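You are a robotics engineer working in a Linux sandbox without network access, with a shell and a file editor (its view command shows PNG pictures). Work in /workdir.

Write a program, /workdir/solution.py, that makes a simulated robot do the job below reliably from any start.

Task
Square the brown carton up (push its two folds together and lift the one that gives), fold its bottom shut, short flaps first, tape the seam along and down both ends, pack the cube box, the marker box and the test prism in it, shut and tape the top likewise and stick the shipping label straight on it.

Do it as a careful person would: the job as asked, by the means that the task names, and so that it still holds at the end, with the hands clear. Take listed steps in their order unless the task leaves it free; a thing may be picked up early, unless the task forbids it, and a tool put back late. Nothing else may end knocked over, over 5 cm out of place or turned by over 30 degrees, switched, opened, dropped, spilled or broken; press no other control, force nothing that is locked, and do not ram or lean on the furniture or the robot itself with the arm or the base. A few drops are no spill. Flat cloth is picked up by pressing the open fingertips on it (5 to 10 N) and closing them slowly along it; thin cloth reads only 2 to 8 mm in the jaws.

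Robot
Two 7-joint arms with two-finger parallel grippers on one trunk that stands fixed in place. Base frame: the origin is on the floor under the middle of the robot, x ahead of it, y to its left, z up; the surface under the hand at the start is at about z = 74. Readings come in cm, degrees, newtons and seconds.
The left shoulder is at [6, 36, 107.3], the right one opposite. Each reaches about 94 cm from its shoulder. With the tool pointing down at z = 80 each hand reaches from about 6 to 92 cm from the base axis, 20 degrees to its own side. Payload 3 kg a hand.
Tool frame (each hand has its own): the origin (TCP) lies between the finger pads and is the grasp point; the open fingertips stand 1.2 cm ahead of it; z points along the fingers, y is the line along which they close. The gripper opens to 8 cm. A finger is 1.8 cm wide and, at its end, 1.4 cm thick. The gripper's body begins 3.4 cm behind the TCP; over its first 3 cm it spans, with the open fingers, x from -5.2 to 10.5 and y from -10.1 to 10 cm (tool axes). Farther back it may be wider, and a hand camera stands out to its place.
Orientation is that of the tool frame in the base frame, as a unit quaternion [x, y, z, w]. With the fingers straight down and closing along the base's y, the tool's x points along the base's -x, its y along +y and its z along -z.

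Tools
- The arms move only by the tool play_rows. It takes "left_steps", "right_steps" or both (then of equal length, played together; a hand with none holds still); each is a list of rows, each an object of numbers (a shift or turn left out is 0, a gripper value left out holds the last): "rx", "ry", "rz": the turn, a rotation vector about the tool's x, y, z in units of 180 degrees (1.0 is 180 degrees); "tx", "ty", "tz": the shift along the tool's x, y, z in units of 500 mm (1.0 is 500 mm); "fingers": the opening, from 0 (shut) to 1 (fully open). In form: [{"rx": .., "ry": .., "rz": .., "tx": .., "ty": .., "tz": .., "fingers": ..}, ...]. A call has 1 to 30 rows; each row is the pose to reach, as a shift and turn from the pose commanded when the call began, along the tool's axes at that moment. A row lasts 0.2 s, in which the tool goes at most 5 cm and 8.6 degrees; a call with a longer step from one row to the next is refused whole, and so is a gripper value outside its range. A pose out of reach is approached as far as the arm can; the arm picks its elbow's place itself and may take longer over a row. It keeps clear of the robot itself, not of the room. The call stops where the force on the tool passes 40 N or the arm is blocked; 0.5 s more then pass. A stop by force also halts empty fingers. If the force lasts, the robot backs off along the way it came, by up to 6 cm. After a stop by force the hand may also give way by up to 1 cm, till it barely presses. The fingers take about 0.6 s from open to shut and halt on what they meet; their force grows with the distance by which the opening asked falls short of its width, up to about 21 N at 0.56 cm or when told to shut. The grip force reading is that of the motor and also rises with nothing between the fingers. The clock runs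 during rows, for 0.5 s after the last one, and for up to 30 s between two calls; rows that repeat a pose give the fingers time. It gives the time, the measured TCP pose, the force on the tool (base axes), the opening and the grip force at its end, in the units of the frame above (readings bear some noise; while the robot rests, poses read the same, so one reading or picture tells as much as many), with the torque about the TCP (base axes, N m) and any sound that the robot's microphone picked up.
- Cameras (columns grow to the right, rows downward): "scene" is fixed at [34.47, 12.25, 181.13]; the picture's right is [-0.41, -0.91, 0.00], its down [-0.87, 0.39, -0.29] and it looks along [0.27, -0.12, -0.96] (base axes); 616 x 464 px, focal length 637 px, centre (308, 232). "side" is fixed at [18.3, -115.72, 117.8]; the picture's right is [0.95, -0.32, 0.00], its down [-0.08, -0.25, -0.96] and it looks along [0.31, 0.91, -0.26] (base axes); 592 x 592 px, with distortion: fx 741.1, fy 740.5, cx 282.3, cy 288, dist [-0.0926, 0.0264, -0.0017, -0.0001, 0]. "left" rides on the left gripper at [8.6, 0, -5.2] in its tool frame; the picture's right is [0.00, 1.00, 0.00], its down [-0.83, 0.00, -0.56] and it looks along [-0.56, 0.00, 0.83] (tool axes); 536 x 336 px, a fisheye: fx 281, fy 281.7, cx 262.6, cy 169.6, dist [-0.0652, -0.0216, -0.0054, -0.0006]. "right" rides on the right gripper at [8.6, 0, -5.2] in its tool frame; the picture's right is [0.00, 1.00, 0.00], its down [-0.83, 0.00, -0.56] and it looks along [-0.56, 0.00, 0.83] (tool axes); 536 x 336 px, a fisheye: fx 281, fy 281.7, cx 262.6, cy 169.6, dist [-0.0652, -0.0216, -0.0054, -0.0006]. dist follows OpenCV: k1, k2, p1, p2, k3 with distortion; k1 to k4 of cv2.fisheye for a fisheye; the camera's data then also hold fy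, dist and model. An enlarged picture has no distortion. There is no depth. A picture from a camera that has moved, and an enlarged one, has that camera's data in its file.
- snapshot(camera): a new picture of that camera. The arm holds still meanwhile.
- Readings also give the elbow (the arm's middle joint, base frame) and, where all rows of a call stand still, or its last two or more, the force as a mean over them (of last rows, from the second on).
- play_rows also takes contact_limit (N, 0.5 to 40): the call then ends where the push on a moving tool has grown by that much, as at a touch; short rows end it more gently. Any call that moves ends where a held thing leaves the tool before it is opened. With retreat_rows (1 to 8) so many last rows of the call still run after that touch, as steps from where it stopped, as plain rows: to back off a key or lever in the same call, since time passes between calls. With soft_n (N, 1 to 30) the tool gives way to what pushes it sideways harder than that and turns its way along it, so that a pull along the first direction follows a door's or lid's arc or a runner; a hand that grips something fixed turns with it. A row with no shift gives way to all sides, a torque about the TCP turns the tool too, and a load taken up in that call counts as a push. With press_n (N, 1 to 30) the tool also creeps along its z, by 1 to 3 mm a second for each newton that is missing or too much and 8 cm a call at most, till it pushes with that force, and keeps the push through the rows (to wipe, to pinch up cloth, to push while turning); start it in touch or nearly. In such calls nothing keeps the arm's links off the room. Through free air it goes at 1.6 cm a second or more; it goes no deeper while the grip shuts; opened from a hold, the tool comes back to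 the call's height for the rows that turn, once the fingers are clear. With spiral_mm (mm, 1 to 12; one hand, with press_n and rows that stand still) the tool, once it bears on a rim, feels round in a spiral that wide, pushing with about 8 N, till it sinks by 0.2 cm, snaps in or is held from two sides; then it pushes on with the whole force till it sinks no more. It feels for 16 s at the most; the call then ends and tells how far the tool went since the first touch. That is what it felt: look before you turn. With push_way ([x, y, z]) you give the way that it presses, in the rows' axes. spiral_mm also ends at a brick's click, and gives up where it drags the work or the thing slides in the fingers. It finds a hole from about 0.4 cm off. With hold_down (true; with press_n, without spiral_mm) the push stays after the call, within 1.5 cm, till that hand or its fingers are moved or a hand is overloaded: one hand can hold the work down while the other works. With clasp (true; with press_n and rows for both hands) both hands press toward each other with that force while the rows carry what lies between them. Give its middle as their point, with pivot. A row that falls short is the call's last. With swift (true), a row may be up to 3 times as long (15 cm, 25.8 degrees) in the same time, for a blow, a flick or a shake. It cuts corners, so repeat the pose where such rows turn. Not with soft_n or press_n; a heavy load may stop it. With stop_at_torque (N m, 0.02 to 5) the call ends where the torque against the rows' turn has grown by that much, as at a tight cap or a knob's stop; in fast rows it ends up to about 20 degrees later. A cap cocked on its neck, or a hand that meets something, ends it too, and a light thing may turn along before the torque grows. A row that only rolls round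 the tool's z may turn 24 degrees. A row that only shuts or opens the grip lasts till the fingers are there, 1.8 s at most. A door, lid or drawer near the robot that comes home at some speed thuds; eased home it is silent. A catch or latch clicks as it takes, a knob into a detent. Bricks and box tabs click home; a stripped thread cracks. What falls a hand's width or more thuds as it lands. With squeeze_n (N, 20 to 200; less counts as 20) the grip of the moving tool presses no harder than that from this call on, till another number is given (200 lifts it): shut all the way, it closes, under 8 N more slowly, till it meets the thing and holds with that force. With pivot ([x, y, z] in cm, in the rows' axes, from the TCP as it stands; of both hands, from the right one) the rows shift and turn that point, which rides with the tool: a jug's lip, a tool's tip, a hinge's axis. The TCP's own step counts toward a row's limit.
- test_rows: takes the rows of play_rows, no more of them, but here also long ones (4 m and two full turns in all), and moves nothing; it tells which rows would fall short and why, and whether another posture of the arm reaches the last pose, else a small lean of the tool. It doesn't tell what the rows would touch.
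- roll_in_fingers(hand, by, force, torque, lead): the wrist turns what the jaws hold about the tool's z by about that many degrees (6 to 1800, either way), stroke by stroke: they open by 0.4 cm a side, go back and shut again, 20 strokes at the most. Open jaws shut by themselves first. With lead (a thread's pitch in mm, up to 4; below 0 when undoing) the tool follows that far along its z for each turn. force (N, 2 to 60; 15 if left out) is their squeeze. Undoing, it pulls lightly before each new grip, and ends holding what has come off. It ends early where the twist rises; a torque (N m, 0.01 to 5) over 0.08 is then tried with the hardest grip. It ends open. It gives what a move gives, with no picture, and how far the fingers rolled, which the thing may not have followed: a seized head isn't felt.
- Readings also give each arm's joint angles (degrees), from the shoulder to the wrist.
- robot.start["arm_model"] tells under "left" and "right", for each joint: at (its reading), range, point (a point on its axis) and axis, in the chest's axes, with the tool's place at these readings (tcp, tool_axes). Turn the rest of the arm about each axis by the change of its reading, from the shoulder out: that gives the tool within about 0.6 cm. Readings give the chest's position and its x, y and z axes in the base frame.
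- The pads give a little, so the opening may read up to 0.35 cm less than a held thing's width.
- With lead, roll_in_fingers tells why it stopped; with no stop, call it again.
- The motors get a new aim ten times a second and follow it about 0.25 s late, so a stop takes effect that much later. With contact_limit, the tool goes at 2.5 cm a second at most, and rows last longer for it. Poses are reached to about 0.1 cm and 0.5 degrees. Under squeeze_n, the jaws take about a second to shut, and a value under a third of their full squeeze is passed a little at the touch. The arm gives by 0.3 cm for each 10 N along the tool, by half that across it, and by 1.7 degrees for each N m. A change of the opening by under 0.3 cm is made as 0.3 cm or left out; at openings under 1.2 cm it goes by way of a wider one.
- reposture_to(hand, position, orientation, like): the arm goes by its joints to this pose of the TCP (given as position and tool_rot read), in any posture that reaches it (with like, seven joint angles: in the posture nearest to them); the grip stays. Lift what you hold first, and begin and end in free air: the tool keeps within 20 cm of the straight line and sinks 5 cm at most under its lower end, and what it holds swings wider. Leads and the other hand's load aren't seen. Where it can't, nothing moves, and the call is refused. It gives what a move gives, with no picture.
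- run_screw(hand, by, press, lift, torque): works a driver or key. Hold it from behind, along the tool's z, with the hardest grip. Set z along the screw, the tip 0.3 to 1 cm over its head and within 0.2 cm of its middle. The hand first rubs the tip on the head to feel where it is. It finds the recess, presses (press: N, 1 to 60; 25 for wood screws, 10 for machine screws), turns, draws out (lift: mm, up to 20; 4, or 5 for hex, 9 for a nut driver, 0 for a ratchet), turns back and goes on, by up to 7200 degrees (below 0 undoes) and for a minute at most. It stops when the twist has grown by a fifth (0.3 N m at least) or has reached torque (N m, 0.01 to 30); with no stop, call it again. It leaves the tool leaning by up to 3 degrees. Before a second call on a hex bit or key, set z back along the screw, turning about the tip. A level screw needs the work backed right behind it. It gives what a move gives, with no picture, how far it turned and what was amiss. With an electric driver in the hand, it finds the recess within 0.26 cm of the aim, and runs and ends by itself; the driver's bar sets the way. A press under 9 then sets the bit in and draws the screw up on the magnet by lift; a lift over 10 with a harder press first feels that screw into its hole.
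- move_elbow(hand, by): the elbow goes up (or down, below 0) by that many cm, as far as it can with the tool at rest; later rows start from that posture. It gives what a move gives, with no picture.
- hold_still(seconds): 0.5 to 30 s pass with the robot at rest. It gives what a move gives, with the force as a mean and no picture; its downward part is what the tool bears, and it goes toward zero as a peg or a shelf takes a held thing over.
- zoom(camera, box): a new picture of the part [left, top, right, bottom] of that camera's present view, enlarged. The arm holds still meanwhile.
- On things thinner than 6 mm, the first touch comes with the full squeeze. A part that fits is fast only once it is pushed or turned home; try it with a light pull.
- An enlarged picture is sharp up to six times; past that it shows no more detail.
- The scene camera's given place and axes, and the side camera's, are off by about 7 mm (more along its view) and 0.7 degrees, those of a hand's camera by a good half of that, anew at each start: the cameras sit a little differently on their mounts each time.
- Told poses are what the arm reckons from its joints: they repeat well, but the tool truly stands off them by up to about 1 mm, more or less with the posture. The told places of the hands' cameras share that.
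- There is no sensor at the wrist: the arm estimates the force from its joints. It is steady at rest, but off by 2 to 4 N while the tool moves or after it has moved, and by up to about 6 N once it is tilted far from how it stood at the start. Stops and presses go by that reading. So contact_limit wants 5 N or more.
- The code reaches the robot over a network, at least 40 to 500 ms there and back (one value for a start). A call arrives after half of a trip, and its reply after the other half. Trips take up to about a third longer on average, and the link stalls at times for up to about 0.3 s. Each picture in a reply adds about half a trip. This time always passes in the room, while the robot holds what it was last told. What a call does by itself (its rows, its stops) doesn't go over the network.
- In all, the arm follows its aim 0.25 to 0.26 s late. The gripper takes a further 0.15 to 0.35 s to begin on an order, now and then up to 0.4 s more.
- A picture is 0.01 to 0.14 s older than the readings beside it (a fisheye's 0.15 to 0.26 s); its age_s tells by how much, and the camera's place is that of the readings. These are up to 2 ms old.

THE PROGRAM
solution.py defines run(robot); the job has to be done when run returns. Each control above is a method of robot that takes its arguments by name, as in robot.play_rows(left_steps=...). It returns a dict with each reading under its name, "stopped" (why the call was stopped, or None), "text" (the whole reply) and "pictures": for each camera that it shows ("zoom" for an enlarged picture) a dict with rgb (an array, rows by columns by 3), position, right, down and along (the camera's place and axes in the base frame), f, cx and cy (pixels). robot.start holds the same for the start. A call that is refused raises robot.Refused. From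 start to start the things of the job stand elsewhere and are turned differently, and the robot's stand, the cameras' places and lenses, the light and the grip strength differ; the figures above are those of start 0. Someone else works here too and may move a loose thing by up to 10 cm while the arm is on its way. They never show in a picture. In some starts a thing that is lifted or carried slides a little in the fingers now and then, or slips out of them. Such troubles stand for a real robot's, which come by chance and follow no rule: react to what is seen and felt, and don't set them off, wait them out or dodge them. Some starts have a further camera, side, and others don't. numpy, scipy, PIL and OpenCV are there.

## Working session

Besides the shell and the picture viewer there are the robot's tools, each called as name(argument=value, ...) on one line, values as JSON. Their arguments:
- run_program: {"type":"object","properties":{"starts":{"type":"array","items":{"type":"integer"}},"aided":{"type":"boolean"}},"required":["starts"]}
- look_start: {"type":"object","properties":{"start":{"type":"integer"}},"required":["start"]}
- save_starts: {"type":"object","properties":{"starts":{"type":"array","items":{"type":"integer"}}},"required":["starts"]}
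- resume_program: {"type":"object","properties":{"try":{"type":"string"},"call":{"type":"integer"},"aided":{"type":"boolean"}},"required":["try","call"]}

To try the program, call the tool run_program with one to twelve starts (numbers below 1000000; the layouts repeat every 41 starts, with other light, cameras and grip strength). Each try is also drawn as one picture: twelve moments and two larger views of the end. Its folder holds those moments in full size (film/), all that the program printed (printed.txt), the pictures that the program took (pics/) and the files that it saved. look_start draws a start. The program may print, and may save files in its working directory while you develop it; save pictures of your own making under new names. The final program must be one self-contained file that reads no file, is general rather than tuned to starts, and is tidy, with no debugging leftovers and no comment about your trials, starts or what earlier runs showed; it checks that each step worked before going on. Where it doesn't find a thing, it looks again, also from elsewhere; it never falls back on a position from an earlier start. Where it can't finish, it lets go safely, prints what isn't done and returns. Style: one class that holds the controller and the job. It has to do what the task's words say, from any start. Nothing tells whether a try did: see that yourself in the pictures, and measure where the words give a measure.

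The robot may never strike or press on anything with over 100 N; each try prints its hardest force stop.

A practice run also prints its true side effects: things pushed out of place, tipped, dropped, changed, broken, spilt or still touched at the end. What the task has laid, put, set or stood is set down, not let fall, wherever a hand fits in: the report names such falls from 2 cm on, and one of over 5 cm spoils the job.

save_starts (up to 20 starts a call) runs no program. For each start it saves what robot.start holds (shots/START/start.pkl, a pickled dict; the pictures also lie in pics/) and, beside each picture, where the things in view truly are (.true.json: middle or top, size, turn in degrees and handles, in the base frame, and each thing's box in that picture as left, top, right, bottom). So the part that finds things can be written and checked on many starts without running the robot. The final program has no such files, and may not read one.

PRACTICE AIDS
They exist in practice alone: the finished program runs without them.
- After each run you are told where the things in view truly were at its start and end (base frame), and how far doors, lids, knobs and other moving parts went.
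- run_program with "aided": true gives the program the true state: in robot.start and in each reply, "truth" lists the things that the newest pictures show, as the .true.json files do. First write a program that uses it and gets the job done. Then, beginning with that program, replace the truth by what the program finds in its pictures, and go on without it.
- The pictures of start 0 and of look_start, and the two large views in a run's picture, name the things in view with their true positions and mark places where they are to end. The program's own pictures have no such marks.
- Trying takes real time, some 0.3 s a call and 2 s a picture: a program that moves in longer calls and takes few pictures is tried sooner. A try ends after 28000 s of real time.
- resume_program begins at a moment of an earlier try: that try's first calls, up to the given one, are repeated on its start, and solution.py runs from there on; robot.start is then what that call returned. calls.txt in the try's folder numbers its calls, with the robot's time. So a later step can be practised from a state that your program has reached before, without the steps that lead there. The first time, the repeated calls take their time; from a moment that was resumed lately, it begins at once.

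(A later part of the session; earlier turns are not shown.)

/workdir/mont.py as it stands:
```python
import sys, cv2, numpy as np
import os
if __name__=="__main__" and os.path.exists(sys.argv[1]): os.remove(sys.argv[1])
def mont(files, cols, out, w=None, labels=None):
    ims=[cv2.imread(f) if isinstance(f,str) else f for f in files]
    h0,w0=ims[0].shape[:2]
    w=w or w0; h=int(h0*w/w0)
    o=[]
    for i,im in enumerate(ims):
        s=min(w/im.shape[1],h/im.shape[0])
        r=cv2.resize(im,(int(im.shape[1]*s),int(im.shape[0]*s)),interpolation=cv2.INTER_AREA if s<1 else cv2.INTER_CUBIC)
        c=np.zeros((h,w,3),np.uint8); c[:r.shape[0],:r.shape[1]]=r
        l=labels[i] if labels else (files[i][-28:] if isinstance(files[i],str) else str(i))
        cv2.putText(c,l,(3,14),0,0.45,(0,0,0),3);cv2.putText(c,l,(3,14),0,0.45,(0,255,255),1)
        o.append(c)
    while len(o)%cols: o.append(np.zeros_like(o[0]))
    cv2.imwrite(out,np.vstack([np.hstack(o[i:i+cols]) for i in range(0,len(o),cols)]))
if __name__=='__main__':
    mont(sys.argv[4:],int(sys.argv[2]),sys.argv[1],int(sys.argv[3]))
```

```bash
cd /workdir; cat src/g_tape.py
```

```text
    # ------------------------------------------------------------ the tape gun

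    @staticmethod
    def at_gun(gun):
        """The tool's pose when it holds the gun that lies at that place."""
        return gun.at + GUN_LEVEL * Z + gun.axes @ GUN_GRIP[0], gun.axes @ GUN_GRIP[1]

    def look_at_gun(self):
        """The gun's place, if it lies right side up near where it was."""
        above = self.at_gun(self.gun)
        self.prepare({"right": [shifted(above, 22 * Z), shifted(above, 10 * Z), above]})
        self.wait(0.5)
        gun = self.find_gun([self.picture("right")])
        if gun and gun.score > 0.7 and np.linalg.norm(gun.at - self.gun.at) < 14:
            self.note_gun(gun)
            return gun
        return None

    def grasp_gun(self, then):
        """Take the lying gun by its handle; of the lists of moves that then(gun) offers, gives the one that suits best."""
        grasp, choices = self.at_gun(self.gun), then(self.gun)
        down = [(*shifted(grasp, 12 * Z), 5.5), (*grasp, 5.5)]
        self.carry("right", None, gun_balls(GUN_GRIP))
        try:
            best = self.prepare(*(joined({"right": down}, *moves) for moves in choices))
        finally:
            self.carry("right")
        self.move(step=2, right=down)
        self.grip(right=0)
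        if abs(self.opening("right") - 2.15) > 0.4:
            raise Stopped("the tape gun is not in the hand")
        return choices[best]

    def release_gun(self, gun):
        self.carry("right")
        self.grip(right=5.5)
        self.note_gun(gun)
        self.withdraw(right=12 * Z)

    def gun_place(self):
        """Where the gun waits: at the table's right end, nose toward the robot, so that it only has to be tipped up."""
        return place(min(self.near_edge + 26, 75), self.right_end + 15, -165)

    def slide_gun(self, goal):
        """Slide the gun to the goal; it is turned, about its roll, at the end of its way that is farther right."""
        def then(gun):
            ends = [each.at + each.axes @ GUN_BALANCE for each in (gun, goal)]
            pivot, least = min(ends, key=lambda end: end[1]), wrap(goal.yaw - gun.yaw)
            ways = [[place(*(pivot - turn(Z, yaw) @ GUN_BALANCE)[:2], yaw) for yaw in gun.yaw + np.linspace(0, by, 13)] + [goal]
                    for by in (least, least - 360 * np.sign(least)) if abs(by) < 270]
            return [[{"right": [self.at_gun(spot) for spot in way]}] for way in ways]

        slide, = self.grasp_gun(then)
        self.move(step=2, swing=5, **slide)
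        self.release_gun(goal)

    def search_gun(self):
        """Look all over the table for the gun; gives the middle of its handle, the way to its nose, and the views."""
        x = self.near_edge + 12
        views = self.lookout_views(self.station.at)
        for hand, y in (("right", -55), ("right", -35), ("left", 20), ("right", -10)):
            views += self.views_from_above(hand, [vec(x, y, TABLE + 40)])
            found = self.find_handle(views)
            if found:
                break
        else:
            raise RuntimeError("the tape gun is not to be seen on the table")
        above = vec(*found[0][:2], max(found[0][2] + 24, TABLE + 32))
        close = self.views_from_above("right", [above + by for by in ((-6, -13, 0), (-22, 0, 0), (-6, 13, 0))])
        return (*(self.find_handle(views + close) or found), close)

    def lay_down_hanging_gun(self, left, on_edge):
        """Take the gun, which hangs by its butt, to free table and lay it down with the tool's `left` (1 or -1) y to its left.

        A gun that was taken on its edge comes down on its roll, and is then rolled over to the right.
        """
        middle, start = vec(min(self.near_edge + 19, 66), self.right_end + 21, TABLE), self.aim["right"]

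        def path(yaw, length=28.0):
            way, side = turn(Z, yaw)[:, 0], turn(Z, yaw)[:, 1]
            axes, nose = frame(leaning(-way, 0 if on_edge else 25), y=left * side), middle + 14 * way + 6 * on_edge * side
            line = np.linspace(start[0] * (1, 1, 0) + TABLE * Z, nose, 12)
            clear = next((h for h in (3, 10, 23) if min(distance_to(line + Z * (h + 6), box).min() for box in self.boxes()) > 6), 31)
            top, end = Z * max(TABLE + 29 + clear, start[0][2]), 8.1 if on_edge else GUN_LEVEL
            arc = [(nose - way * length * cos(a) + Z * (end + (length - end) * sin(a)), axes) for a in range(90, -1, -6)]
            rim = nose - way * length - 2.7 * side
            arc += [(rim + turn(way, a) @ (arc[-1][0] - rim), turn(way, a) @ axes) for a in (14, 28, 42)] * on_edge
            return [start, (start[0] * (1, 1, 0) + top, start[1]), (nose * (1, 1, 0) + top, axes), (nose + 32 * Z, axes), *arc]

        def lying(yaw):
            return place(*(middle - turn(Z, yaw) @ GUN_BALANCE)[:2], yaw)

        yaw = min(range(0, 360, 45), key=lambda yaw: self.plan(["right"], right=path(yaw))[0]
                  + self.plan(right=[self.at_gun(lying(yaw))])[0] + min(hand_gap(path(yaw), self.boxes()) - 2, 0) ** 2 * 10)
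        self.move(step=2.5, right=path(yaw)[1:4])
        self.try_move(step=0.3, rest=0, options={"contact_limit": 7}, right=path(yaw, 22)[4:5])
        self.move(step=1.5, swing=5, right=path(yaw, self.pose("right")[0][2] - TABLE)[5:])
        self.carry("right")
        self.grip(right=7)
        self.withdraw(step=1, right=-6 * self.aim["right"][1][:, 2])
        self.release_gun(lying(yaw))

    def fetch_gun(self):
        """Lift the fallen gun by its butt, and lay it right side up on the right of the table."""
        self.things.pop("tape gun", None)
        middle, along, views = self.search_gun()
        way, butt, lying = unit(along * (1, 1, 0)), middle - 4 * along, self.find_gun(views)
        butt[2] = max(butt[2], TABLE + 2)
        self.things["tape gun"] = [block(middle + 16 * along, frame(along, x=Z), (10, 16, 19))]
        ways = [[(butt - 10 * axes[:, 2] + 8 * Z, axes, 7.5), (butt - 5 * axes[:, 2], axes, 7.5), (butt, axes, 7.5),
                 (butt + 5 * way + 29 * Z, frame(leaning(-way, lean / 2), x=axes[:, 0]))]
                for lean in (20, 0, -20) for axes in (frame(leaning(-way, lean), x=camera * way) for camera in (1, -1))]
        room = [min(hand_gap(poses[:3], self.boxes()), 1) for poses in ways]
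        ways = [poses for poses, gap in zip(ways, room) if gap > max(room) - 1]
        poses = ways[self.prepare(*({"right": poses} for poses in ways))]
        self.move(step=2, right=poses[:2])
        self.try_move(step=0.5, options={"contact_limit": 10}, right=poses[2:3])
        self.grip(right=0)
        if not 1.7 < self.opening("right") < 4:
            raise Stopped("the tape gun is not in the hand")
        on_edge = self.opening("right") > 2.7
        left = np.sign(poses[2][1][:, 1] @ np.cross(Z, way)) * (1 if on_edge or lying and lying.score > 0.7 else -1)
        self.carry("right", "tape gun", [((0, 0, z), 5) for z in (10, 17, 24)])
        self.move(step=1.5, right=poses[3:])
        self.lay_down_hanging_gun(left, on_edge)

    def bring_gun_to(self, goal):
        for _ in range(8):
            gun = self.look_at_gun()
            if gun is None:
                self.attempt(self.fetch_gun)
            elif np.linalg.norm(gun.at - goal.at) > 2.5 or abs(wrap(gun.yaw - goal.yaw)) > 12:
                self.attempt(self.slide_gun, goal)
            else:
                return
            if self.held["right"]:
                self.attempt(self.lay_down_hanging_gun, 1, False)
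        raise RuntimeError("the tape gun could not be moved")

    def raising(self, gun):
        """The tool's poses that stand the lying gun on its nose, which bears it and slides on the table toward the carton."""
        nose = vec(ROLLER[0] + 1.1, ROLLER[1], -GUN_LEVEL)
        start, spot, poses = gun.at + gun.axes @ (*nose[:2], 0), self.carton.at + 22 * self.carton.u + GUN_LEVEL * self.carton.v, []
        for share in np.linspace(0, 1, 17):
            pitch = share ** 2
            axes = turn(Z, gun.yaw + wrap(self.carton.yaw - 90 - gun.yaw) * share) @ turn(Y, 90 * pitch)
            at = start + (spot - start) * share + Z * (0.1 * (share > 0) + 3 * max(0, pitch - 0.6))
            poses.append((at + axes @ (GUN_GRIP[0] - nose), axes @ GUN_GRIP[1]))
        return poses

    def take_gun(self):
        """Hold the long flaps shut with the left hand, and tip the gun up with the right."""
        parts = self.taping_parts()
        self.grasp_gun(lambda gun: [[parts["close"], {"right": self.raising(gun)}, *list(parts.values())[1:]]])
        self.move(step=0.8, **parts["close"])
        self.move(step=0.4, **parts["hold"])
        self.carry("right", "tape gun", gun_balls(GUN_GRIP))
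        self.move(step=2, swing=5, rest=0, right=self.raising(self.gun))

    def lay_gun_down(self):
        goal = self.gun_place()
        way = self.raising(goal)[::-1]
        way.insert(0, shifted(way[0], Z * (hinge_height(self.lower) + 3)))
        if self.plan(["right"], right=[self.aim["right"], *way])[0] > 60:
            self.prepare({"right": way})
        self.move(step=3, rest=0, right=way[:2])
        self.move(step=2, swing=5, right=way[2:])
        self.release_gun(goal)

    def roller_at(self, along, height, tilt):
        """The tool's pose with the roller that far along the seam and over the top; tilt leans the handle forward."""
        way = -self.carton.u
        x, y = -Z * cos(tilt) - way * sin(tilt), Z * sin(tilt) - way * cos(tilt)
        axes = np.column_stack([x, y, np.cross(x, y)])
        roller = self.hinge() + way * along + Z * (CARD + height)
        return roller + axes @ (GUN_GRIP[0] - ROLLER), axes @ GUN_GRIP[1]

    def straddle(self, along, height, opening):
        """The left fingertips over both long flaps, that far along the seam."""
        way = -self.carton.u
        return self.hinge() + way * along + Z * (CARD + height + TIP), frame(leaning(way, 5), x=way), opening

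    def taping_parts(self, sink=0.0, firm=0.0):
        """The moves of a pass of tape, by name.

        `sink` is how much lower than reckoned the roller meets the top, `firm` how much deeper it aims into the card.
        """
        r, edge = ROLLER_RADIUS, LENGTH / 2 + CARD
        wall, top, first, second = edge + r, r - 0.4 - firm / 3, -edge - r + 0.9 + firm, edge + r - 1.15 - firm

        def gun(*points):
            return {"right": [self.roller_at(along, height - sink, tilt) for along, height, tilt in points]}

        def hold(*points):
            return {"left": [self.straddle(*point) for point in points]}

        def aside(height, out):
            u, v = self.carton.u, self.carton.v
            axes = turn(v, -45) @ frame(leaning(v, 36), x=v)
            corner = axes @ (0.9, 1.4 * np.sign(-axes[2, 1]), TIP)
            return self.hinge() - 8 * u + v * (7 + out) + Z * (CARD + height) - corner, axes, 0

        return {
            "close": hold((9.3, 10, 7.5), (9.3, 5, 7.5), (9.3, 2, 7.5), (9.3, 0.3, 5)),
            "hold": hold((9.3, -0.8, 5)),
            "come": gun((-wall - 3, -5.8, -30), (-wall - 1.2, -5.8, -47)),
            "first end": gun((first, -5.8, -47), (first, -0.5, -47), (-wall + 0.7, r + 0.6, -47)),
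            "over": gun((-wall + 1, r + 0.7, -3), (-10.4, r + 0.7, -3)),
            "touch": gun((-10.4, r - 1.2, -3)),
            "first half": gun((-10.4, top, -3), (0.5, top, -3)),
            "change": {"left": [self.straddle(10.5, 3, 5), shifted(self.straddle(15, 5, 0), 10 * self.carton.v), aside(4, 4), aside(1, 0)]},
            "steady": {"left": [aside(-1.05, 0)]},
            "second half": gun((0.5, top, -3), (10, top, -3)),
            "round": gun((11, r - 0.3, 3), *((edge + (r - 0.5) * sin(a), (r - 0.5) * cos(a), a * 76 / 90) for a in (30, 60, 90))),
            "second end": gun((second, -0.5, 76), (second, -5.3, 76)),
            "cut": gun((wall - 0.6, -5, 60), (wall - 0.6, -4.5, 42), (wall - 0.3, -4.5, 34)),
            "leave": gun((wall + 3, -4, 34), (wall + 6, 5, 20)),
            "let go": {"left": [aside(4, 3), aside(12, 6)]},
            "back": gun((0, 5, 0), (-22, 5, 0)),
        }

    def roll_on(self, name, sink, back):
        """Lay a stretch of tape; unless the tape is heard to run, go back by those moves and press harder."""
        for firm in (0, 0.5, 1):
            self.sounds.clear()
            self.move(step=0.55, swing=4, **self.taping_parts(sink, firm)[name])
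            if "rip" in self.sounds:
                return
            self.move(step=1, swing=4, right=[self.roller_at(along, height - sink, tilt) for along, height, tilt in back])
        raise Stopped(f"the tape does not take on the {name}")

    def lay_tape(self):
        """One pass: up the first end, along the seam and down the other end, where the tape is cut."""
        parts, wall, clear = self.taping_parts(), LENGTH / 2 + CARD + ROLLER_RADIUS + 1, ROLLER_RADIUS + 0.5

        def play(*moves):
            for name, step in moves:
                self.move(step=step, swing=4, **parts[name])

        play(("come", 2))
        self.roll_on("first end", 0, [(-wall, clear, -47), (-wall, -5.8, -47)])
        play(("over", 0.6))
        self.try_move(step=0.12, rest=0, options={"contact_limit": 7}, **parts["touch"])
        sink = self.roller_at(-10.4, ROLLER_RADIUS - 0.2, -3)[0][2] - self.pose("right")[0][2]
        parts = self.taping_parts(sink)
        play(("hold", 0.4))
        self.roll_on("first half", sink, [(0.5, clear, -3), (-10.4, clear, -3)])
        play(("change", 2), ("steady", 0.4))
        self.roll_on("second half", sink, [(10, clear, -3), (0.5, clear, -3)])
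        play(("round", 0.6))
        self.roll_on("second end", sink, [(wall, -5.3, 76), (wall, 0, 76)])
        play(("cut", 0.5), ("leave", 1.5), ("let go", 3), ("back", 3))

    def face_gun_arm(self):
        """Turn the seam across the right arm's reach, which is the only way that the arm can follow it."""
        for _ in range(3):
            yaw = heading(self.carton.at - self.arm["right"].point[1]) - 96
            if abs(yaw - self.carton.yaw) < 4:
                return
            self.attempt(self.swivel, yaw)
            self.look_at_upright(self.lower, self.carton.flaps)

    def bare_stretches(self):
        """How many spots along the seam and down its ends look like the bare card beside them."""
        carton, top, bare = self.carton, self.hinge() + CARD * Z, 0
        for hand, end in zip(HANDS, (-1, 1)):
            out = end * carton.u
            self.prepare(*({hand: [(top + 13 * side + 17 * Z, frame(leaning(side, 5), x=side))]}
                           for side in (turn(Z, by) @ out for by in (0, -15, 15))))
            self.grip(**{hand: 8})
            view = self.picture(hand)
            spots = [top + out * along for along in np.arange(0, 10.5, 2)]
            spots += [top + out * (LENGTH / 2 + CARD) - Z * down for down in (1.3, 3.3)]
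            pixels = project(view, np.array([[spot + carton.v * v for v in (-0.8, 0, 0.8, -6, -5, 5, 6)] for spot in spots]))
            red, blue, light = (np.median(tone[:, 3:], axis=1) - np.median(tone[:, :3], axis=1)
                                for tone in (sample(tone, pixels) for tone in view.tones))
            bare += np.sum(np.hypot(red - blue, light) < 0.08)
        return bare

    def tape(self):
        """Tape the seam and look the tape over; a pass that leaves a gap is followed by another."""
        for _ in range(5):
            self.face_gun_arm()
            self.bring_gun_to(self.gun_place())
            laid = self.attempt(self.take_gun) and self.attempt(self.lay_tape)
            if not (self.held["right"] and self.attempt(self.lay_gun_down)):
                if self.held["right"]:
                    self.attempt(self.lay_gun_down)
                self.bring_gun_to(self.gun_place())
            if min(self.look_at_upright(self.lower, SHUT, FOLDED).flaps[::2]) > 80 and self.bare_stretches() <= laid:
                return
        raise RuntimeError("the tape does not cover the seam and its ends")
```

```bash
cd /workdir; cat src/h_pack.py src/i_label.py src/y_run.py; cat aid.py; cat dry.py
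```

```text
    # ------------------------------------------------------------ packing

    def at_item(self, name, end):
        """The tool's pose when it holds the item, with the camera raised over that end (1 or -1) of it."""
        item = self.items[name]
        return item.at + Z * PACKING[name].grip, frame(leaning(-end * item.u, PACKING_LEAN), x=end * item.u)

    def in_carton(self, along, height, roll=0.0):
        """The tool's pose in the carton: the camera over the near long wall, the wrist clear of the short flap.

        A roll swings the fingers toward the near end.
        """
        carton = self.carton
        away = turn(Z, -12) @ carton.v
        return (carton.at + carton.u * along - 0.7 * carton.v + Z * height,
                turn(away, roll) @ frame(leaning(away, PACKING_LEAN), x=-away))

    def look_for_item(self, name):
        """Search the left part of the table from several places."""
        for x, y in ((0, 14), (0, 30), (16, 22), (0, -5)):
            axes = frame(leaning(X, 15), x=-X)
            self.prepare({"left": [(vec(max(self.near_edge + 14, 50) + x, y, TABLE + 34), axes)]})
            self.wait(0.5)
            item = self.find_item([self.picture("left")], name)
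            if item:
                return self.note_item(name, item)
        raise Unseen(f"the {name} is not to be seen")

    def hover_over_item(self, name):
        """Bring the left hand over the item, as it lies now; gives the pose that takes it."""
        for _ in range(5):
            if name not in self.items:
                self.look_for_item(name)
            before = self.items[name]
            ends = sorted((1, -1), key=lambda end: -hand_gap([self.at_item(name, end)], self.boxes(name)))
            ends = ends[:1] + [end for end in ends[1:] if hand_gap([self.at_item(name, end)], self.boxes(name)) > 0.5]
            camera = before.u * ends[self.prepare(*({"left": [shifted(self.at_item(name, end), h * Z) for h in (13, 0)]} for end in ends))]
            self.wait(0.5)
            item = self.find_item([self.picture("left")], name)
            if item is None:
                del self.items[name]
                continue
            self.note_item(name, item)
            if np.linalg.norm(item.at - before.at) < 2 and abs(wrap(item.yaw - before.yaw, 180)) < 15:
                return self.at_item(name, np.sign(item.u @ camera))
        raise Stopped(f"the {name} does not lie still")

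    def take_item(self, name):
        length, width = ITEMS[name][:2]
        grasp = self.hover_over_item(name)
        self.move(step=2.5, left=[(*shifted(grasp, 5 * Z), min(width + 3, 8))])
        self.move(step=0.5, options={"contact_limit": 10}, left=[grasp])
        self.grip(left=0)
        if not -0.8 < self.opening("left") - width < 0.4:
            self.grip(left=8)
            raise Stopped(f"the {name} is not in the hand")
        along = grasp[1].T @ self.items.pop(name).u
        self.carry("left", name, [(along * length * share, 3) for share in (-0.3, 0, 0.3)])
        self.withdraw(left=14 * Z)

    def stow_item(self, name):
        """Set the held item down in the carton; one that goes to the end is then pushed on, to make room for the fingers."""
        spot, carton = PACKING[name], self.carton
        height = spot.floor + spot.grip * cos(spot.roll) + ITEMS[name][1] / 2 * sin(spot.roll) + 0.2
        path = [self.in_carton(0, 26), self.in_carton(0, 14), self.in_carton(0, height + 3),
                self.in_carton(spot.along, height + 1.5, spot.roll), self.in_carton(spot.along, height, spot.roll)]
        push = [self.in_carton(0, 6.5), self.in_carton(1.7, 6, -13), self.in_carton(1.7, 3.5, -13), self.in_carton(0.4, 3.4)]
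        self.things["carton"] = [slab(solid) for solid in standing_at(carton.shape[::3] + carton.shape[2::3], *carton.at[:2], carton.yaw)]
        self.prepare({"left": path + push * (spot.roll > 0)})
        self.move(step=0.5, swing=3, options={"contact_limit": 15}, left=path[1:-1])
        self.try_move(step=0.3, options={"contact_limit": 8}, left=path[-1:])
        self.carry("left")
        self.grip(left=ITEMS[name][1] + 0.9)
        self.move(step=1, swing=4, left=path[:1:-1])
        if spot.roll:
            self.move(step=1, swing=4, left=[(*pose, 0) for pose in push[:2]])
            self.try_move(step=0.4, options={"contact_limit": 8}, left=push[2:3])
            self.move(step=0.4, swing=2, left=[(*push[3], 2)] + [(*push[3], opening) for opening in range(3, 9)])
            self.grip(left=6)
        self.move(step=2, left=path[1::-1])

    def lies_in_carton(self, name):
        """Look down into the carton for the item's colour."""
        carton = self.carton
        self.prepare({"left": [(carton.at - 2 * carton.v + 33 * Z, frame(leaning(carton.v, 25), x=-carton.v))]})
        self.grip(left=8)
        view = self.picture("left")
        floor = np.stack(np.meshgrid(np.arange(-10, 10, 0.5), np.arange(-7, 7, 0.5), [4]), -1)[:, :, 0]
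        return sample(colour_mask(view, *ITEMS[name][3]), project(view, carton.at + floor @ carton.axes.T)).sum() / 4 > 8

    def pack_item(self, name):
        for _ in range(5):
            if self.held["left"] or self.attempt(self.take_item, name):
                self.attempt(self.stow_item, name)
                self.look_at_upright(self.lower, self.carton.flaps)
                if not self.held["left"] and self.lies_in_carton(name):
                    return
        raise RuntimeError(f"the {name} could not be packed")

    def pack(self):
        self.spread_long_flaps()
        for name in PACKING:
            self.pack_item(name)

    # ------------------------------------------------------------ the label

    @staticmethod
    def label_poses(label, level, camera, points):
        """The tool's poses at the free end of a label that lies, or is to lie, at that place and level.

        Each point gives how far in from that end and how high the lower pad's edge is, the fingers' dip and their opening.
        """
        end, poses = label.at + level * Z + label.u * LABEL_LENGTH / 2, []
        for inward, up, dip, opening in points:
            along, across = -label.u * cos(dip) - Z * sin(dip), Z * cos(dip) - label.u * sin(dip)
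            position = end - label.u * inward + Z * up - TIP * along + across * opening / 2
            poses.append((position, frame(along, x=camera * label.v), opening))
        return poses

    def label_place(self):
        """Where the leaflet shows the label: on one long flap, in line with the seam."""
        return place(*(self.carton.at + 4.1 * self.carton.v)[:2], self.carton.yaw + 180)

    def peeling(self, camera):
        return self.label_poses(self.label, FEEDER_HEIGHT, camera, (
            (-4, 6, 35, 3.5), (-1.5, -1.5, 35, 3.5), (1.6, -1.5, 35, 3.5), (1.6, -0.8, 35, 3.5),
            *((1.9, 1.1, 35, opening) for opening in (3.5, 2.6, 1.7, 0)),
            (3, 2.8, 45, 0), (5, 5.6, 55, 0), (7, 9, 60, 0), (7, 20, 60, 0)))

    def laying(self, camera):
        return self.label_poses(self.label_place(), LID, camera, (
            (4.9, 13, 45, 0), (4.9, 8.2, 45, 0), (4.9, 7.4, 45, 0), (3.7, 5.6, 45, 0), (2.9, 4, 47, 0), (2.1, 1.5, 50, 0),
            (2.1, 1.5, 50, 2), (-1.5, 1.7, 55, 2), (-4, 4, 60, 2), (-12, 14, 70, 2)))

    def look_at_feeder(self):
        """The label on its feeder, seen from close by or else from the lookouts; None if it isn't there."""
        label = self.label
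        self.prepare({"left": [(label.at + 10 * label.u + 26 * Z, frame(leaning(label.u, 5), x=label.u))]})
        self.grip(left=8)
        return self.find_label([self.picture("left")]) or self.find_label(self.lookout_views(label.at))

    def take_label(self):
        """Pinch the label's free end and peel it off the feeder."""
        label = self.look_at_feeder()
        if label is None:
            raise RuntimeError("the label is not on its feeder")
        self.note_label(label)
        self.label_side = min((1, -1), key=lambda side: self.plan(left=self.peeling(side))[0] + self.plan(left=self.laying(side))[0])
        path = self.peeling(self.label_side)
        self.prepare({"left": path})
        self.move(step=1.5, left=path[:2])
        self.move(step=0.4, left=path[2:8])
        self.grip(left=0)
        self.carry("left", "label", [((x, 0, z), 2.4) for x in (-2, 2) for z in (1.5, 5.5, 9)])
        self.move(step=0.6, swing=3, left=path[8:-1])
        self.move(step=2, left=path[-1:])

    def dab(self, along, height, opening, lean=0.0):
        """The right fingertips over the label's place, that far from its middle toward its free end."""
        label = self.label_place()
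        axes = frame(leaning(-label.u, lean), x=-label.u)
        return label.at + label.u * along + Z * (LID + height) - axes @ (0.9 * (lean > 0), 0, TIP), axes, opening

    def stick_label(self):
        """Roll the label down from its far end, and hold it there while the fingers let go."""
        left = self.laying(self.label_side)
        hold = [self.dab(along, height, 2.5, 22) for along, height in ((-17, 10), (-3.8, 1.5), (-3.8, -0.5), (-3.8, 3))]
        self.prepare(joined({"left": left[:6]}, {"right": hold[:3]}, {"left": left[6:]}))
        self.move(step=1.5, left=left[1:2])
        self.move(step=0.4, left=left[2:6])
        self.move(step=1.5, right=hold[1:2])
        self.move(step=0.4, right=hold[2:3])
        self.carry("left")
        self.move(step=0.3, left=left[6:8])
        self.move(step=1.5, left=left[8:])
        self.move(step=1.5, right=hold[3:])

    def press_label(self):
        """Press the label on all over; by dabs, as a stroke would drag the carton."""
        path = [self.dab(along, height, opening) for opening in (0.6, 4.2) for along in np.linspace(-4.7, 4.7, 6)
                for height in (1, -0.5, -0.5, -0.5, 1)]
        path = [shifted(path[0], 3 * Z), *path, shifted(path[-1], 10 * Z)]
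        self.prepare({"right": path})
        self.move(step=0.8, right=path)

    def label_skew(self):
        """By how much the label on the carton is turned from the seam."""
        goal = self.label_place()
        self.things["label"] = [block(goal.at + LID * Z, goal.axes, (LABEL_LENGTH + 2, LABEL_WIDTH + 2, 0.2))]
        self.look_at_upright(SHUT, SHUT)
        goal, shape = self.label_place(), [LABEL_SHAPE[0] + (LID - FEEDER_HEIGHT) * Z]
        views = [close_up(view, goal.at + LID * Z, 11) for view in self.lookout_views(goal.at + LID * Z, 12)]
        values, agree = fit(views, [self.filled_mask(view, "white") for view in views],
                            lambda values, _: standing_at(shape, *values), (*goal.at[:2], goal.yaw), (5, 5, 20))
        if agree < 0.5:
            raise Unseen("the label is not to be seen on the carton")
        return wrap(values[2] - goal.yaw)

    def put_label_on(self):
        for _ in range(3):
            if (self.held["left"] or self.attempt(self.take_label)) and self.attempt(self.stick_label):
                break
        self.attempt(self.press_label)
        skew = self.label_skew()
        if abs(skew) > 6:
            raise RuntimeError(f"the label is askew by {abs(skew):.0f} degrees")

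    # ------------------------------------------------------------ the job

    def tidy_up(self):
        """Put the gun back where it lay, and take the hands away."""
        self.bring_gun_to(self.gun_home)
        self.travel(**{hand: self.lookout_posture(hand, self.station.at) for hand in HANDS})

    def steps(self):
        return [("survey", self.survey), ("room", self.make_room), ("square", self.square_up), ("stand", lambda: self.stand_up(OPEN)),
                ("splay", self.spread_long_flaps), ("short", self.fold_short_flaps), ("long", self.fold_long_flaps),
                ("tape", self.tape), ("turn", self.turn_over),
                ("pack", self.pack), ("short2", self.fold_short_flaps), ("long2", self.fold_long_flaps),
                ("tape2", self.tape), ("label", self.put_label_on), ("tidy", self.tidy_up)]

    def run(self):
        for name, step in self.steps():
            step()


def run(robot):
    CartonJob(robot).run()


# ================================================================ development wrapper
import pickle, base64, traceback, time as _time
np.set_printoptions(precision=1, suppress=True, linewidth=200)


class Aid(CartonJob):
    def setup(self):
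        self.T, self.ncall, self.saved, self.stage = {}, getattr(self, "ncall", 0), [], ""
        self.sounds = []
        for arm in self.arm.values():
            if len(arm.link) == 36:
                arm.link, arm.radius = np.insert(arm.link, 14, 4), np.insert(arm.radius, 14, 5.4)
                arm.ball = np.insert(arm.ball, 14, arm.point[4] - 4.3 * arm.axis[5], axis=0)
                arm.ball[10], arm.radius[10] = arm.point[4] - 8.5 * arm.axis[5], 5.3

    def call(self, control, **a):
        try:
            r = CartonJob.call(self, control, **a)
        except self.robot.Refused as e:
            self.say("REFUSED %s %s %s: %s" % (control, a.get("hand"), np.round(a.get("like", 0)), str(e)[:200]), LOUDPLAN or control == "play_rows"); raise
        except Stopped as e:
            self.ncall += 1; self.say("!! %d %s: %s" % (self.ncall, e, self.now["stopped"])); raise
        self.ncall += 1
        for t in r.get("truth") or []:
            name = t["name"].replace("brown carton ", ""); old = self.T.get(name)
            if old and "centre" in t and (name in ITEMS and self.stage != "pack" and "2" not in self.stage and self.stage not in ("label", "tidy") or name == "label feeder") \
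                    and np.linalg.norm(np.subtract(t["centre"], old["centre"])) > 1:
                self.say("JUMP %s %s -> %s calls %d..%d" % (name, old["centre"], t["centre"], old["n"], self.ncall))
            self.T[name] = dict(t, n=self.ncall)
        skip = ("stops so far", "stopped in", "time", "left_", "right_", "chest", "left joints", "right joints")
        extra = [l for l in r["text"].split("\n") if not l.startswith(skip)]
        if control in ("play_rows", "reposture_to", "hold_still"):
            line = "%d %s t%.0f " % (self.ncall, control[:4], r["time"]) + " ".join(
                "%s%s F%s g%.2f q%s" % (h[0], self.pose(h)[0], self.force(h), self.opening(h), self.joints(h).round().astype(int)) for h in HANDS)
            LOG.write(line + (" !%s %s" % (r["stopped"], extra) if r["stopped"] or extra else "") + "\n"); LOG.flush()
            usual = r["stopped"] and ("as much as was asked" in r["stopped"] or "held thing left" in r["stopped"])
            if r["stopped"] and not usual or [e for e in extra if "heard" not in e] or "thud" in r["text"]:
                self.say("! %d %s %s" % (self.ncall, (r["stopped"] or "")[:90], " ".join(extra)[:120]))
        return r

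    def say(self, text, loud=True):
        LOG.write("## " + text + "\n"); LOG.flush()
        if loud: print(text)

    def develop(self, hand, picture):
        view = CartonJob.develop(self, hand, picture)
        self.saved.append((self.ncall, self.stage, hand, picture, {k: v for k, v in self.now.items() if k not in ("pictures", "truth")},
                           {k: t for k, t in self.T.items() if t["n"] == self.ncall}))
        return view

    def plan(self, keep=(), **paths):
        cost, traces = CartonJob.plan(self, keep, **paths)
        self.costs = getattr(self, "costs", []) + [cost]
        self.say("plan %s %.1f %s" % (list(paths), cost, [t[0].round().astype(int) for t in traces.values()]), False)
        return cost, traces

    def prepare(self, *choices, keep=()):
        self.costs = []
        try:
            best = CartonJob.prepare(self, *choices, keep=keep)
            import sys; who = sys._getframe(1).f_code.co_name
            if HOVER and who in ("open_walls", "drag_flat", "clasp", "pinch_and_stand", "at_long_flaps", "fold_short_flap", "swivel", "lay_tape", "stow_item", "stick_label"):
                for hand in choices[best]:
                    self.picture(hand); self.saved[-1] += (who, self.carton)
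                t = self.T.get("inside"); self.say("hover %s est %s y%.0f | %s" % (who, self.carton.at[:2], self.carton.yaw, self.true_carton()), False)
                self.in_hand(who)
            return best
        finally:
            if min(self.costs) > 12: self.say("costs %s" % np.minimum(self.costs, 999).round().astype(int), LOUDPLAN)

    def in_hand(self, tag):
        for hand in HANDS:
            t = self.T.get({"tape gun": "red tape gun", "label": "shipping label"}.get(self.held[hand], self.held[hand]))
            if t and t["n"] > self.ncall - 3:
                p, R = self.pose(hand)
                if self.held[hand] == "tape gun":
                    G = lambda x: GUN_GRIP[0] + GUN_GRIP[1] @ R.T @ (np.ravel(x)[:3] - p)
                    self.say("gun %s handle %s centre %s" % (tag, G(t.get("handles", t["centre"])), G(t["centre"])), LOUD)
                else:
                    self.say("held %s %s y%s t%s" % (self.held[hand], R.T @ (t["centre"] - p), t["yaw"], t["tilt"]), LOUD)

    def attempt(self, action, *a, **k):
        def told():
            try: action(*a, **k)
            except Stopped as e:
                self.say("STOPPED %d in %s: %s" % (self.ncall, action.__name__, str(e)[:150])); raise
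        return CartonJob.attempt(self, told)

    def lay_tape(self):
        self.sounds = []; n = self.ncall
        CartonJob.lay_tape(self)
        if HOVER: self.call("snapshot", camera="right"); self.in_hand("after")

    def bare_stretches(self):
        b = CartonJob.bare_stretches(self); self.say("bare %d" % b, LOUD or b); return b

    def lies_in_carton(self, name):
        b = CartonJob.lies_in_carton(self, name); self.say("in carton %s %s" % (b, self.true_items()), LOUD or not b); return b

    def label_skew(self):
        s = CartonJob.label_skew(self); t = self.T["shipping label"]
        self.say("skew %.1f true %s %.0f" % (s, (vec(*t["centre"]) - self.carton.at) @ self.carton.axes, wrap(t["yaw"] + 90 - self.T["brown carton"]["yaw"]))); return s

    def true_carton(self):
        T = {k: t for k, t in self.T.items() if t["n"] > self.ncall - 3}
        o = ""
        if "brown carton" in T: t = T["brown carton"]; o += "C%s y%.0f t%d " % (t["centre"], t["yaw"], t["tilt"])
        if "inside" in T: o += "I%s " % T["inside"]["top"]
        o += "w%s " % [T[k + " wall"]["now"] for k in ("left", "right") if k + " wall" in T][:1]
        for e in ("bottom", "top"):
            o += e[0] + ",".join("%.0f" % T[k]["now"] if k in T else "-" for k in (s + " " + e + " flap" for s in ("front", "right", "back", "left"))) + " "
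        return o

    def look_at_carton(self, *a, **k):
        try:
            c = CartonJob.look_at_carton(self, *a, **k)
        except RuntimeError:
            self.say("LOST " + self.true_carton()); raise
        self.say("saw %s y%.1f o%.1f f%s s%.2f | %s" % (c.at[:2], c.yaw, c.opening, c.flaps.round(), c.score, self.true_carton()), False)
        return c

    def find_item(self, views, name):
        f, t = CartonJob.find_item(self, views, name), self.T.get(name)
        if self.stage != "survey":
            self.say("item %s %s true %s" % (name, f and "%s y%.0f s%.2f" % (f.at[:2], f.yaw, f.score), t and (t["centre"], t["yaw"])), LOUD)
        return f

    def true_items(self):
        c = self.carton
        return " ".join("%s%s y%.0f t%s" % (n[:4], (vec(*t["centre"]) - c.at) @ c.axes, wrap(t["yaw"] - c.yaw, 180), t.get("tilt"))
                        for n, t in self.T.items() if n in ITEMS and t["n"] > self.ncall - 3)

    def survey(self):
        CartonJob.survey(self)
        o = "tab %.0f %.0f %.0f leaf %s cam %s %s" % (self.near_edge, self.left_end, self.right_end, self.leaflet and self.leaflet.at[:2],
                                                      self.camera["left"].error, self.camera["right"].error)
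        for f, n, dy, per in [(self.carton, "brown carton", 0, 360), (self.gun, "red tape gun", 0, 360), (self.label, "shipping label", -90, 360)] + [
                (self.items.get(n), n, 90 * (n == "test prism"), 180) for n in ITEMS]:
            t = self.T.get(n)
            o += " %s:" % n[-6:] + ("NONE" if f is None else "-" if t is None else "%s%.0f" % (
                f.at[:2] - np.ravel(t.get("handles", t["centre"]))[:2], wrap(f.yaw - t["yaw"] - dy, per)))
        self.say(o, LOUD)

    def state(self):
        return {k: v for k, v in vars(self).items() if k not in ("robot", "now", "saved", "T")}

    def run(self):
        steps = self.steps(); names = [n for n, _ in steps]; done = []
        try:
            for name, step in steps[names.index(FIRST) if FIRST else 0:names.index(LAST) + 1 if LAST else None]:
                self.stage = name; t0 = _time.process_time()
                step()
                pickle.dump(self.state(), open("state_%s.pkl" % name, "wb"))
                self.say("== %s call %d t %.0f cpu %.0f" % (name, self.ncall, self.now["time"], _time.process_time() - t0), False); done.append("%s %d" % (name, self.ncall))
        except Exception as e:
            self.say("FAILED in %s call %d: %s" % (self.stage, self.ncall, traceback.format_exc()[-420:] if not isinstance(e, RuntimeError) else e))
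            LOG.write(traceback.format_exc()); LOG.flush()
            pickle.dump(self.state(), open("state_failed.pkl", "wb"))
        print("done:", ", ".join(done))
        pickle.dump(self.saved, open("views.pkl", "wb"))


def run(robot):
    global LOG
    LOG = open("log.txt", "w")
    if STATE:
        job = Aid.__new__(Aid); vars(job).update(pickle.loads(base64.b64decode(STATE))); job.robot, job.now = robot, robot.start
    else:
        job = Aid(robot)
    job.setup()
    job.run()
"""kinematic dry run over layouts: python dry.py 0 1 2"""
from vt import *
import sys, json, traceback
from lay import truth
def table(n):
    import json
    f=f'shots/{n}/pics/000_scene'; d=json.load(open(f+'.json')); im=cv2.imread(f+'.png')[:,:,::-1].astype(float)+4
    v=CartonJob.view_of({**d,'rgb':im}); return v
TAB=json.load(open('tab.json'))
class Refused(Exception): pass
class Dry(CartonJob):
    def __init__(s,n):
        r=R0(n); r.Refused=Refused; CartonJob.__init__(s,r); s.now=dict(s.now); s.T=truth(n); s.n=n; s.notes=[]; s.op={'left':8,'right':8}; s.stage=''; s.legs=0
    def note(s,t):
        t=f'{s.stage}:{t}'
        if t not in s.notes: s.notes.append(t)
    def opening(s,h): return s.op[h]
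    def force(s,h): s.fl=not getattr(s,'fl',0); return Z*0
    def wait(s,t): pass
    def picture(s,*a): return None
    def call(s,c,**a):
        assert c=='reposture_to',c; setq(s,a['hand'],a['like']); s.legs+=1; return {'stopped':None}
    def try_move(s,step=3.5,swing=7.5,rest=2,options=None,**paths):
        who=sys._getframe(1); who=who.f_back if who.f_code.co_name=='move' else who; name=who.f_code.co_name
        count=max(map(len,paths.values())); paths={h:[s.aim[h],*p]+[p[-1]]*(count-len(p)) for h,p in paths.items()}
        for h,p in in_steps(paths,3,7).items():
            tr,short=follow(s.arm[h],s.joints(h)[None],p)
            if short[0]>.6: s.note(f'{name} {h} short {short[0]:.0f}')
            balls=arm_balls(s.arm[h],tr[:,0]); 
            for k,bx in s.things.items():
                if k in('carton','label') or k=='tape gun' and name in('grasp_gun','slide_gun','withdraw','grip','lay_gun_down','take_gun') or k=='feeder' and name in('take_label','grip') and s.stage=='label' or k==getattr(s,'item',0): continue
                g=np.min([distance_to(balls,b)-s.arm[h].radius for b in bx],0)
                if g.min()<-.2: s.note(f'{name} {h} ball{g.min(0).argmin()} {k} {g.min():.0f}')
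            setq(s,h,tr[-1,0]); s.aim[h]=p[-1][:2]
            if len(p[-1])>2: s.op[h]=p[-1][2]
        s.sounds.append('rip')
        if name=='grip' and s.op['right']==0: s.op['right']=2.15
        if name=='grip' and s.op['left']==0 and s.stage=='pack': s.op['left']=ITEMS[s.item][1]
    def prepare(s,*ch,keep=()):
        s.costs=[]; who=sys._getframe(1).f_code.co_name
        try: return CartonJob.prepare(s,*ch,keep=keep)
        finally:
            if min(s.costs)>22: s.note(f'{who} cost {min(s.costs):.0f}')
    def plan(s,keep=(),**p):
        r=CartonJob.plan(s,keep,**p); s.costs=getattr(s,'costs',[])+[r[0]]; return r
    def clasp(s,goals,*a):
        f=s.force; k=[0]
        def force(h): k[0]+=1; return s.carton.u*(-20 if k[0]==3 else 0)
        s.force=force; CartonJob.clasp(s,goals,*a); del s.force
    def survey(s):
        T=s.T; s.near_edge,s.left_end,s.right_end,lx,ly,lyaw=TAB[str(s.n)]
        s.station=place(max(55,s.near_edge+15),-10,STATION_YAW); s.note_leaflet(place(lx,ly,lyaw))
        g=T.get('red tape gun') or dict(handles=[[s.near_edge+15,-45,0]],yaw=0); s.note_gun(place(*g['handles'][0][:2],g['yaw']))
        c=T['brown carton']; s.note_carton(place(*c['centre'][:2],c['yaw'],opening=2),lying_shape(2))
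        l=T['shipping label']; s.note_label(place(*l['centre'][:2],l['yaw']-90))
        for k in ITEMS:
            if k in T: s.note_item(k,place(*T[k]['centre'][:2],T[k]['yaw']+90*(k=='test prism')))
            else: s.note('no '+k)
        s.home=dict(s.items); s.lookout_views(None)
    def lookout_views(s,*a,**k): s.travel(**{h:s.lookout_posture(h,s.station.at) for h in HANDS}); return []
    def look_at_carton(s,shape,extras,spread):
        s.lookout_views(); c=s.carton; e=extras[0]; c=place(*c.at[:2],c.yaw,opening=e[0],flaps=np.array(e[1:],float)); s.note_carton(c,shape(e)); return c
    def find_gun(s,v): s.gun.score=1; return s.gun
    def find_label(s,v): return s.label
    def find_item(s,v,name): return s.home[name]
    def pack_item(s,name):
        s.item=name
        if name in s.home: CartonJob.pack_item(s,name)
        s.item=0
    def bare_stretches(s):
        top=s.hinge()+CARD*Z
        for hand,end in zip(HANDS,(-1,1)):
            out=end*s.carton.u; s.prepare(*({hand:[(top+13*side+17*Z,frame(leaning(side,5),x=side))]} for side in (turn(Z,by)@out for by in (0,-15,15))))
        return 0
    def lies_in_carton(s,name):
        c=s.carton; s.prepare({"left":[(c.at-2*c.v+33*Z,frame(leaning(c.v,25),x=-c.v))]}); return True
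    def label_skew(s): s.lookout_views(); return 0
def dry(n,until=None):
    j=Dry(n); t0=time.time()
    for name,step in j.steps():
        j.stage=name
        if name==until: return j
        try: step()
        except Exception as e:
            j.note('FAIL '+(str(e) if isinstance(e,RuntimeError) else repr(e)[:100])+' in '+'>'.join(f.name for f in traceback.extract_tb(e.__traceback__)[1:5]))
            j.held=dict.fromkeys(HANDS)
            for h in HANDS: j.carry(h); setq(j,h,j.lookout_posture(h,j.station.at))
            if name in('room','square','stand','turn'): break
    print(n,'xe',j.near_edge,'st',j.station.at[:2],'legs',j.legs,'cpu %.0f'%(time.time()-t0),' | '.join(j.notes),flush=True)
    return j
if __name__=='__main__':
    for n in sys.argv[1:]: dry(int(n))
```

```bash
cd /workdir; cat v/d2.txt | cut -c1-420; cat vt.py
```

```text
4 xe 38.66666666666666 st [ 53.67 -13.  ] legs 141 cpu 22 
5 xe 39.0 st [ 54. -13.] legs 140 cpu 33 square:open_walls left ball24 feeder -1 | pack:take_item left ball20 feeder -1 | pack:grip left ball20 feeder -1 | pack:withdraw left ball20 feeder -1 | tape2:play left ball20 feeder -0 | tidy:withdraw right short 2
7 xe 49.33333333333333 st [61.33 -9.  ] legs 130 cpu 32 
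8 xe 38.33333333333333 st [ 53.33 -13.  ] legs 135 cpu 25 tidy:withdraw right short 2
9 xe 39.666666666666664 st [ 54.67 -13.  ] legs 132 cpu 27 tidy:withdraw right short 3
10 xe 44.0 st [ 57.5 -11. ] legs 127 cpu 26 pack:withdraw left ball31 feeder -1 | tidy:withdraw right short 4
11 xe 40.666666666666664 st [ 54.17 -13.  ] legs 142 cpu 31 pack:take_item left ball28 feeder -1 | pack:grip left ball23 feeder -0 | pack:withdraw left ball29 feeder -2 | tidy:withdraw right short 2
13 xe 43.666666666666664 st [ 57.17 -11.  ] legs 128 cpu 31 tape:grasp_gun cost 31 | pack:withdraw left ball31 feeder -1 | tidy:withdraw right short 3
14 xe 49.0 st [61. -7.] legs 131 cpu 32 
15 xe 38.666666666666664 st [ 53.67 -13.  ] legs 127 cpu 25 pack:take_item left ball23 feeder -0 | pack:grip left ball23 feeder -0 | pack:withdraw left ball23 feeder -0 | tidy:withdraw right short 3
16 xe 39.333333333333336 st [ 54.33 -13.  ] legs 132 cpu 26 tidy:withdraw right short 3
17 xe 49.0 st [ 61. -13.] legs 129 cpu 28 
18 xe 39.333333333333336 st [ 54.33 -13.  ] legs 134 cpu 27 pack:take_item left ball20 feeder -3 | pack:grip left ball20 feeder -3 | pack:withdraw left ball20 feeder -3 | tidy:withdraw right short 4
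19 xe 38.99999999999999 st [ 54. -13.] legs 134 cpu 25 pack:take_item left ball28 feeder -2 | pack:take_item left ball23 feeder -3 | pack:grip left ball23 feeder -3 | pack:withdraw left ball23 feeder -3 | tidy:withdraw right short 3
20 xe 39.00000000000001 st [ 54. -13.] legs 137 cpu 31 pack:take_item left ball23 feeder -1 | pack:grip left ball23 feeder -1 | pack:withdraw left ball23 feeder -1 | tidy:withdraw right short 2
22 xe 44.0 st [ 57.5 -15. ] legs 131 cpu 26 label:look_at_feeder cost 10000 | label:FAIL the arms have no posture for the next move in put_label_on>attempt>take_label>look_at_feeder
23 xe 39.333333333333336 st [ 54.33 -13.  ] legs 139 cpu 28 tidy:withdraw right short 2
24 xe 37.66666666666667 st [ 54.17 -13.  ] legs 134 cpu 32 square:open_walls left ball28 marker box -0 | tidy:withdraw right short 2
25 xe 48.666666666666664 st [60.67 -9.  ] legs 129 cpu 31 
26 xe 46.0 st [59.5 -9. ] legs 126 cpu 27 tidy:withdraw right short 4
27 xe 44.0 st [ 57.5 -11. ] legs 136 cpu 23 tidy:withdraw right short 4
28 xe 38.666666666666664 st [ 53.67 -13.  ] legs 139 cpu 27 
29 xe 43.33333333333333 st [ 56.83 -11.  ] legs 139 cpu 27 tidy:withdraw right short 4
30 xe 44.333333333333336 st [ 57.83 -15.  ] legs 8 cpu 2 room:drag_flat cost 10001 | room:FAIL the arms have no posture for the next move in make_room>attempt>drag_flat>prepare
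31 xe 39.33333333333334 st [ 54.33 -13.  ] legs 185 cpu 45 tape:grasp_gun cost 111 | tape:FAIL the arms have no posture for the next move in tape>attempt>take_gun>grasp_gun | pack:hover_over_item cost 34 | pack:take_item left ball20 feeder -2 | pack:grip left ball20 feeder -2 | pack:withdraw left ball20 feeder -2 | tape2:grasp_gun cost 58 | tidy:withdraw right short 3
33 xe 38.666666666666664 st [ 53.67 -13.  ] legs 138 cpu 26 tidy:withdraw right short 2
34 xe 31.666666666666668 st [ 51.17 -13.  ] legs 141 cpu 28 turn:clasp cost 26
35 xe 45.0 st [58.5 -9. ] legs 105 cpu 20 pack:hover_over_item cost 10000 | pack:FAIL the arms have no posture for the next move in pack>pack_item>pack_item>attempt
36 xe 36.99999999999999 st [ 53.5 -13. ] legs 133 cpu 30 pack:take_item left ball23 feeder -0 | pack:grip left ball23 feeder -0 | pack:withdraw left ball23 feeder -0 | tidy:withdraw right short 3
37 xe 40.333333333333336 st [ 53.83 -13.  ] legs 138 cpu 26 
38 xe 43.0 st [ 56.5 -11. ] legs 138 cpu 31 tape:grasp_gun cost 30 | tidy:withdraw right short 4
39 xe 35.99999999999999 st [ 54. -13.] legs 139 cpu 31 tape2:play left ball20 feeder -1
"""offline harness for survey pictures"""
import pickle,glob,time,numpy as np,cv2
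from mont import mont
np.set_printoptions(precision=2,suppress=True,linewidth=170)
src=''.join(open(f).read() for f in sorted(glob.glob('/workdir/src/*.py')))
exec(compile(src,'job','exec'),globals())
class R0:
    def __init__(s,n): s.start=pickle.load(open(f'/workdir/shots/{n%41 if n%41<40 else 0}/start.pkl','rb'))
def survey(n):
    d=pickle.load(open(f'/workdir/runs/038_start{n}/survey.pkl','rb')); j=CartonJob(R0(n)); V=[]
    for h,p,T,r in d: j.now=r; V.append(j.develop(h,p))
    return j,V,d[-1][2]
def show(view,solids=None,mask=None):
    im=view.rgb[:,:,::-1].copy(); im[view.hidden>.5]//=2
    if mask is not None: cv2.drawContours(im,cv2.findContours(np.uint8(mask),cv2.RETR_LIST,cv2.CHAIN_APPROX_NONE)[0],-1,(255,0,255),1)
    if solids is not None:
        for p in outline(view,solids)[1]: cv2.circle(im,np.int32(p+.5).tolist(),0,(0,255,0),-1)
    return im
def load(run,stage,left=None,right=None):
    S=pickle.load(open(glob.glob(f'/workdir/runs/{run}*')[0]+f'/state_{stage}.pkl','rb')); j=CartonJob.__new__(CartonJob); vars(j).update(S)
    j.now={}; J=CartonJob(R0(0)); j.columns=J.columns; j.arm=J.arm
    for h,q in (('left',left),('right',right)):
        setq(j,h,j.arm[h].zero if q is None else q)
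    return j
def setq(j,h,q):
    q=np.array(q,float); p,R=tool_pose(j.arm[h],q); j.now[h+'_joint angles']=q; j.now[h+'_position']=p; j.now[h+'_tool_rot']=Rotation.from_matrix(R).as_quat(); j.now[h+'_grip_width']=4; j.aim[h]=(p,R)
def why(j,tr):
    o=''
    for h,t in tr.items():
        arm=j.arm[h]; m=np.minimum(t-arm.limits[:,0],arm.limits[:,1]-t); g=j.room_gap(h,t,LINK_BALLS)
        o+=f"{h[0]}{t[0].round().astype(int).tolist()} margin {m.min():.0f}(j{m.min(0).argmin()+1}) gap {g.min():.1f}@{g.argmin()} sp {np.abs(np.diff(t,axis=0)).max():.0f} | "
    if len(tr)==2:
        G=ball_gap(arm_balls(j.arm['left'],tr['left']),j.arm['left'].radius,arm_balls(j.arm['right'],tr['right']),j.arm['right'].radius); G[:,LINK_BALLS:,LINK_BALLS:]=G[:,LINK_BALLS-3:,-8:]=G[:,-8:,LINK_BALLS-3:]=99
        i=np.unravel_index(G.argmin(),G.shape); o+=f'mutual {G.min():.1f} at {[int(a) for a in i]} of {len(G)}'
    return o
```

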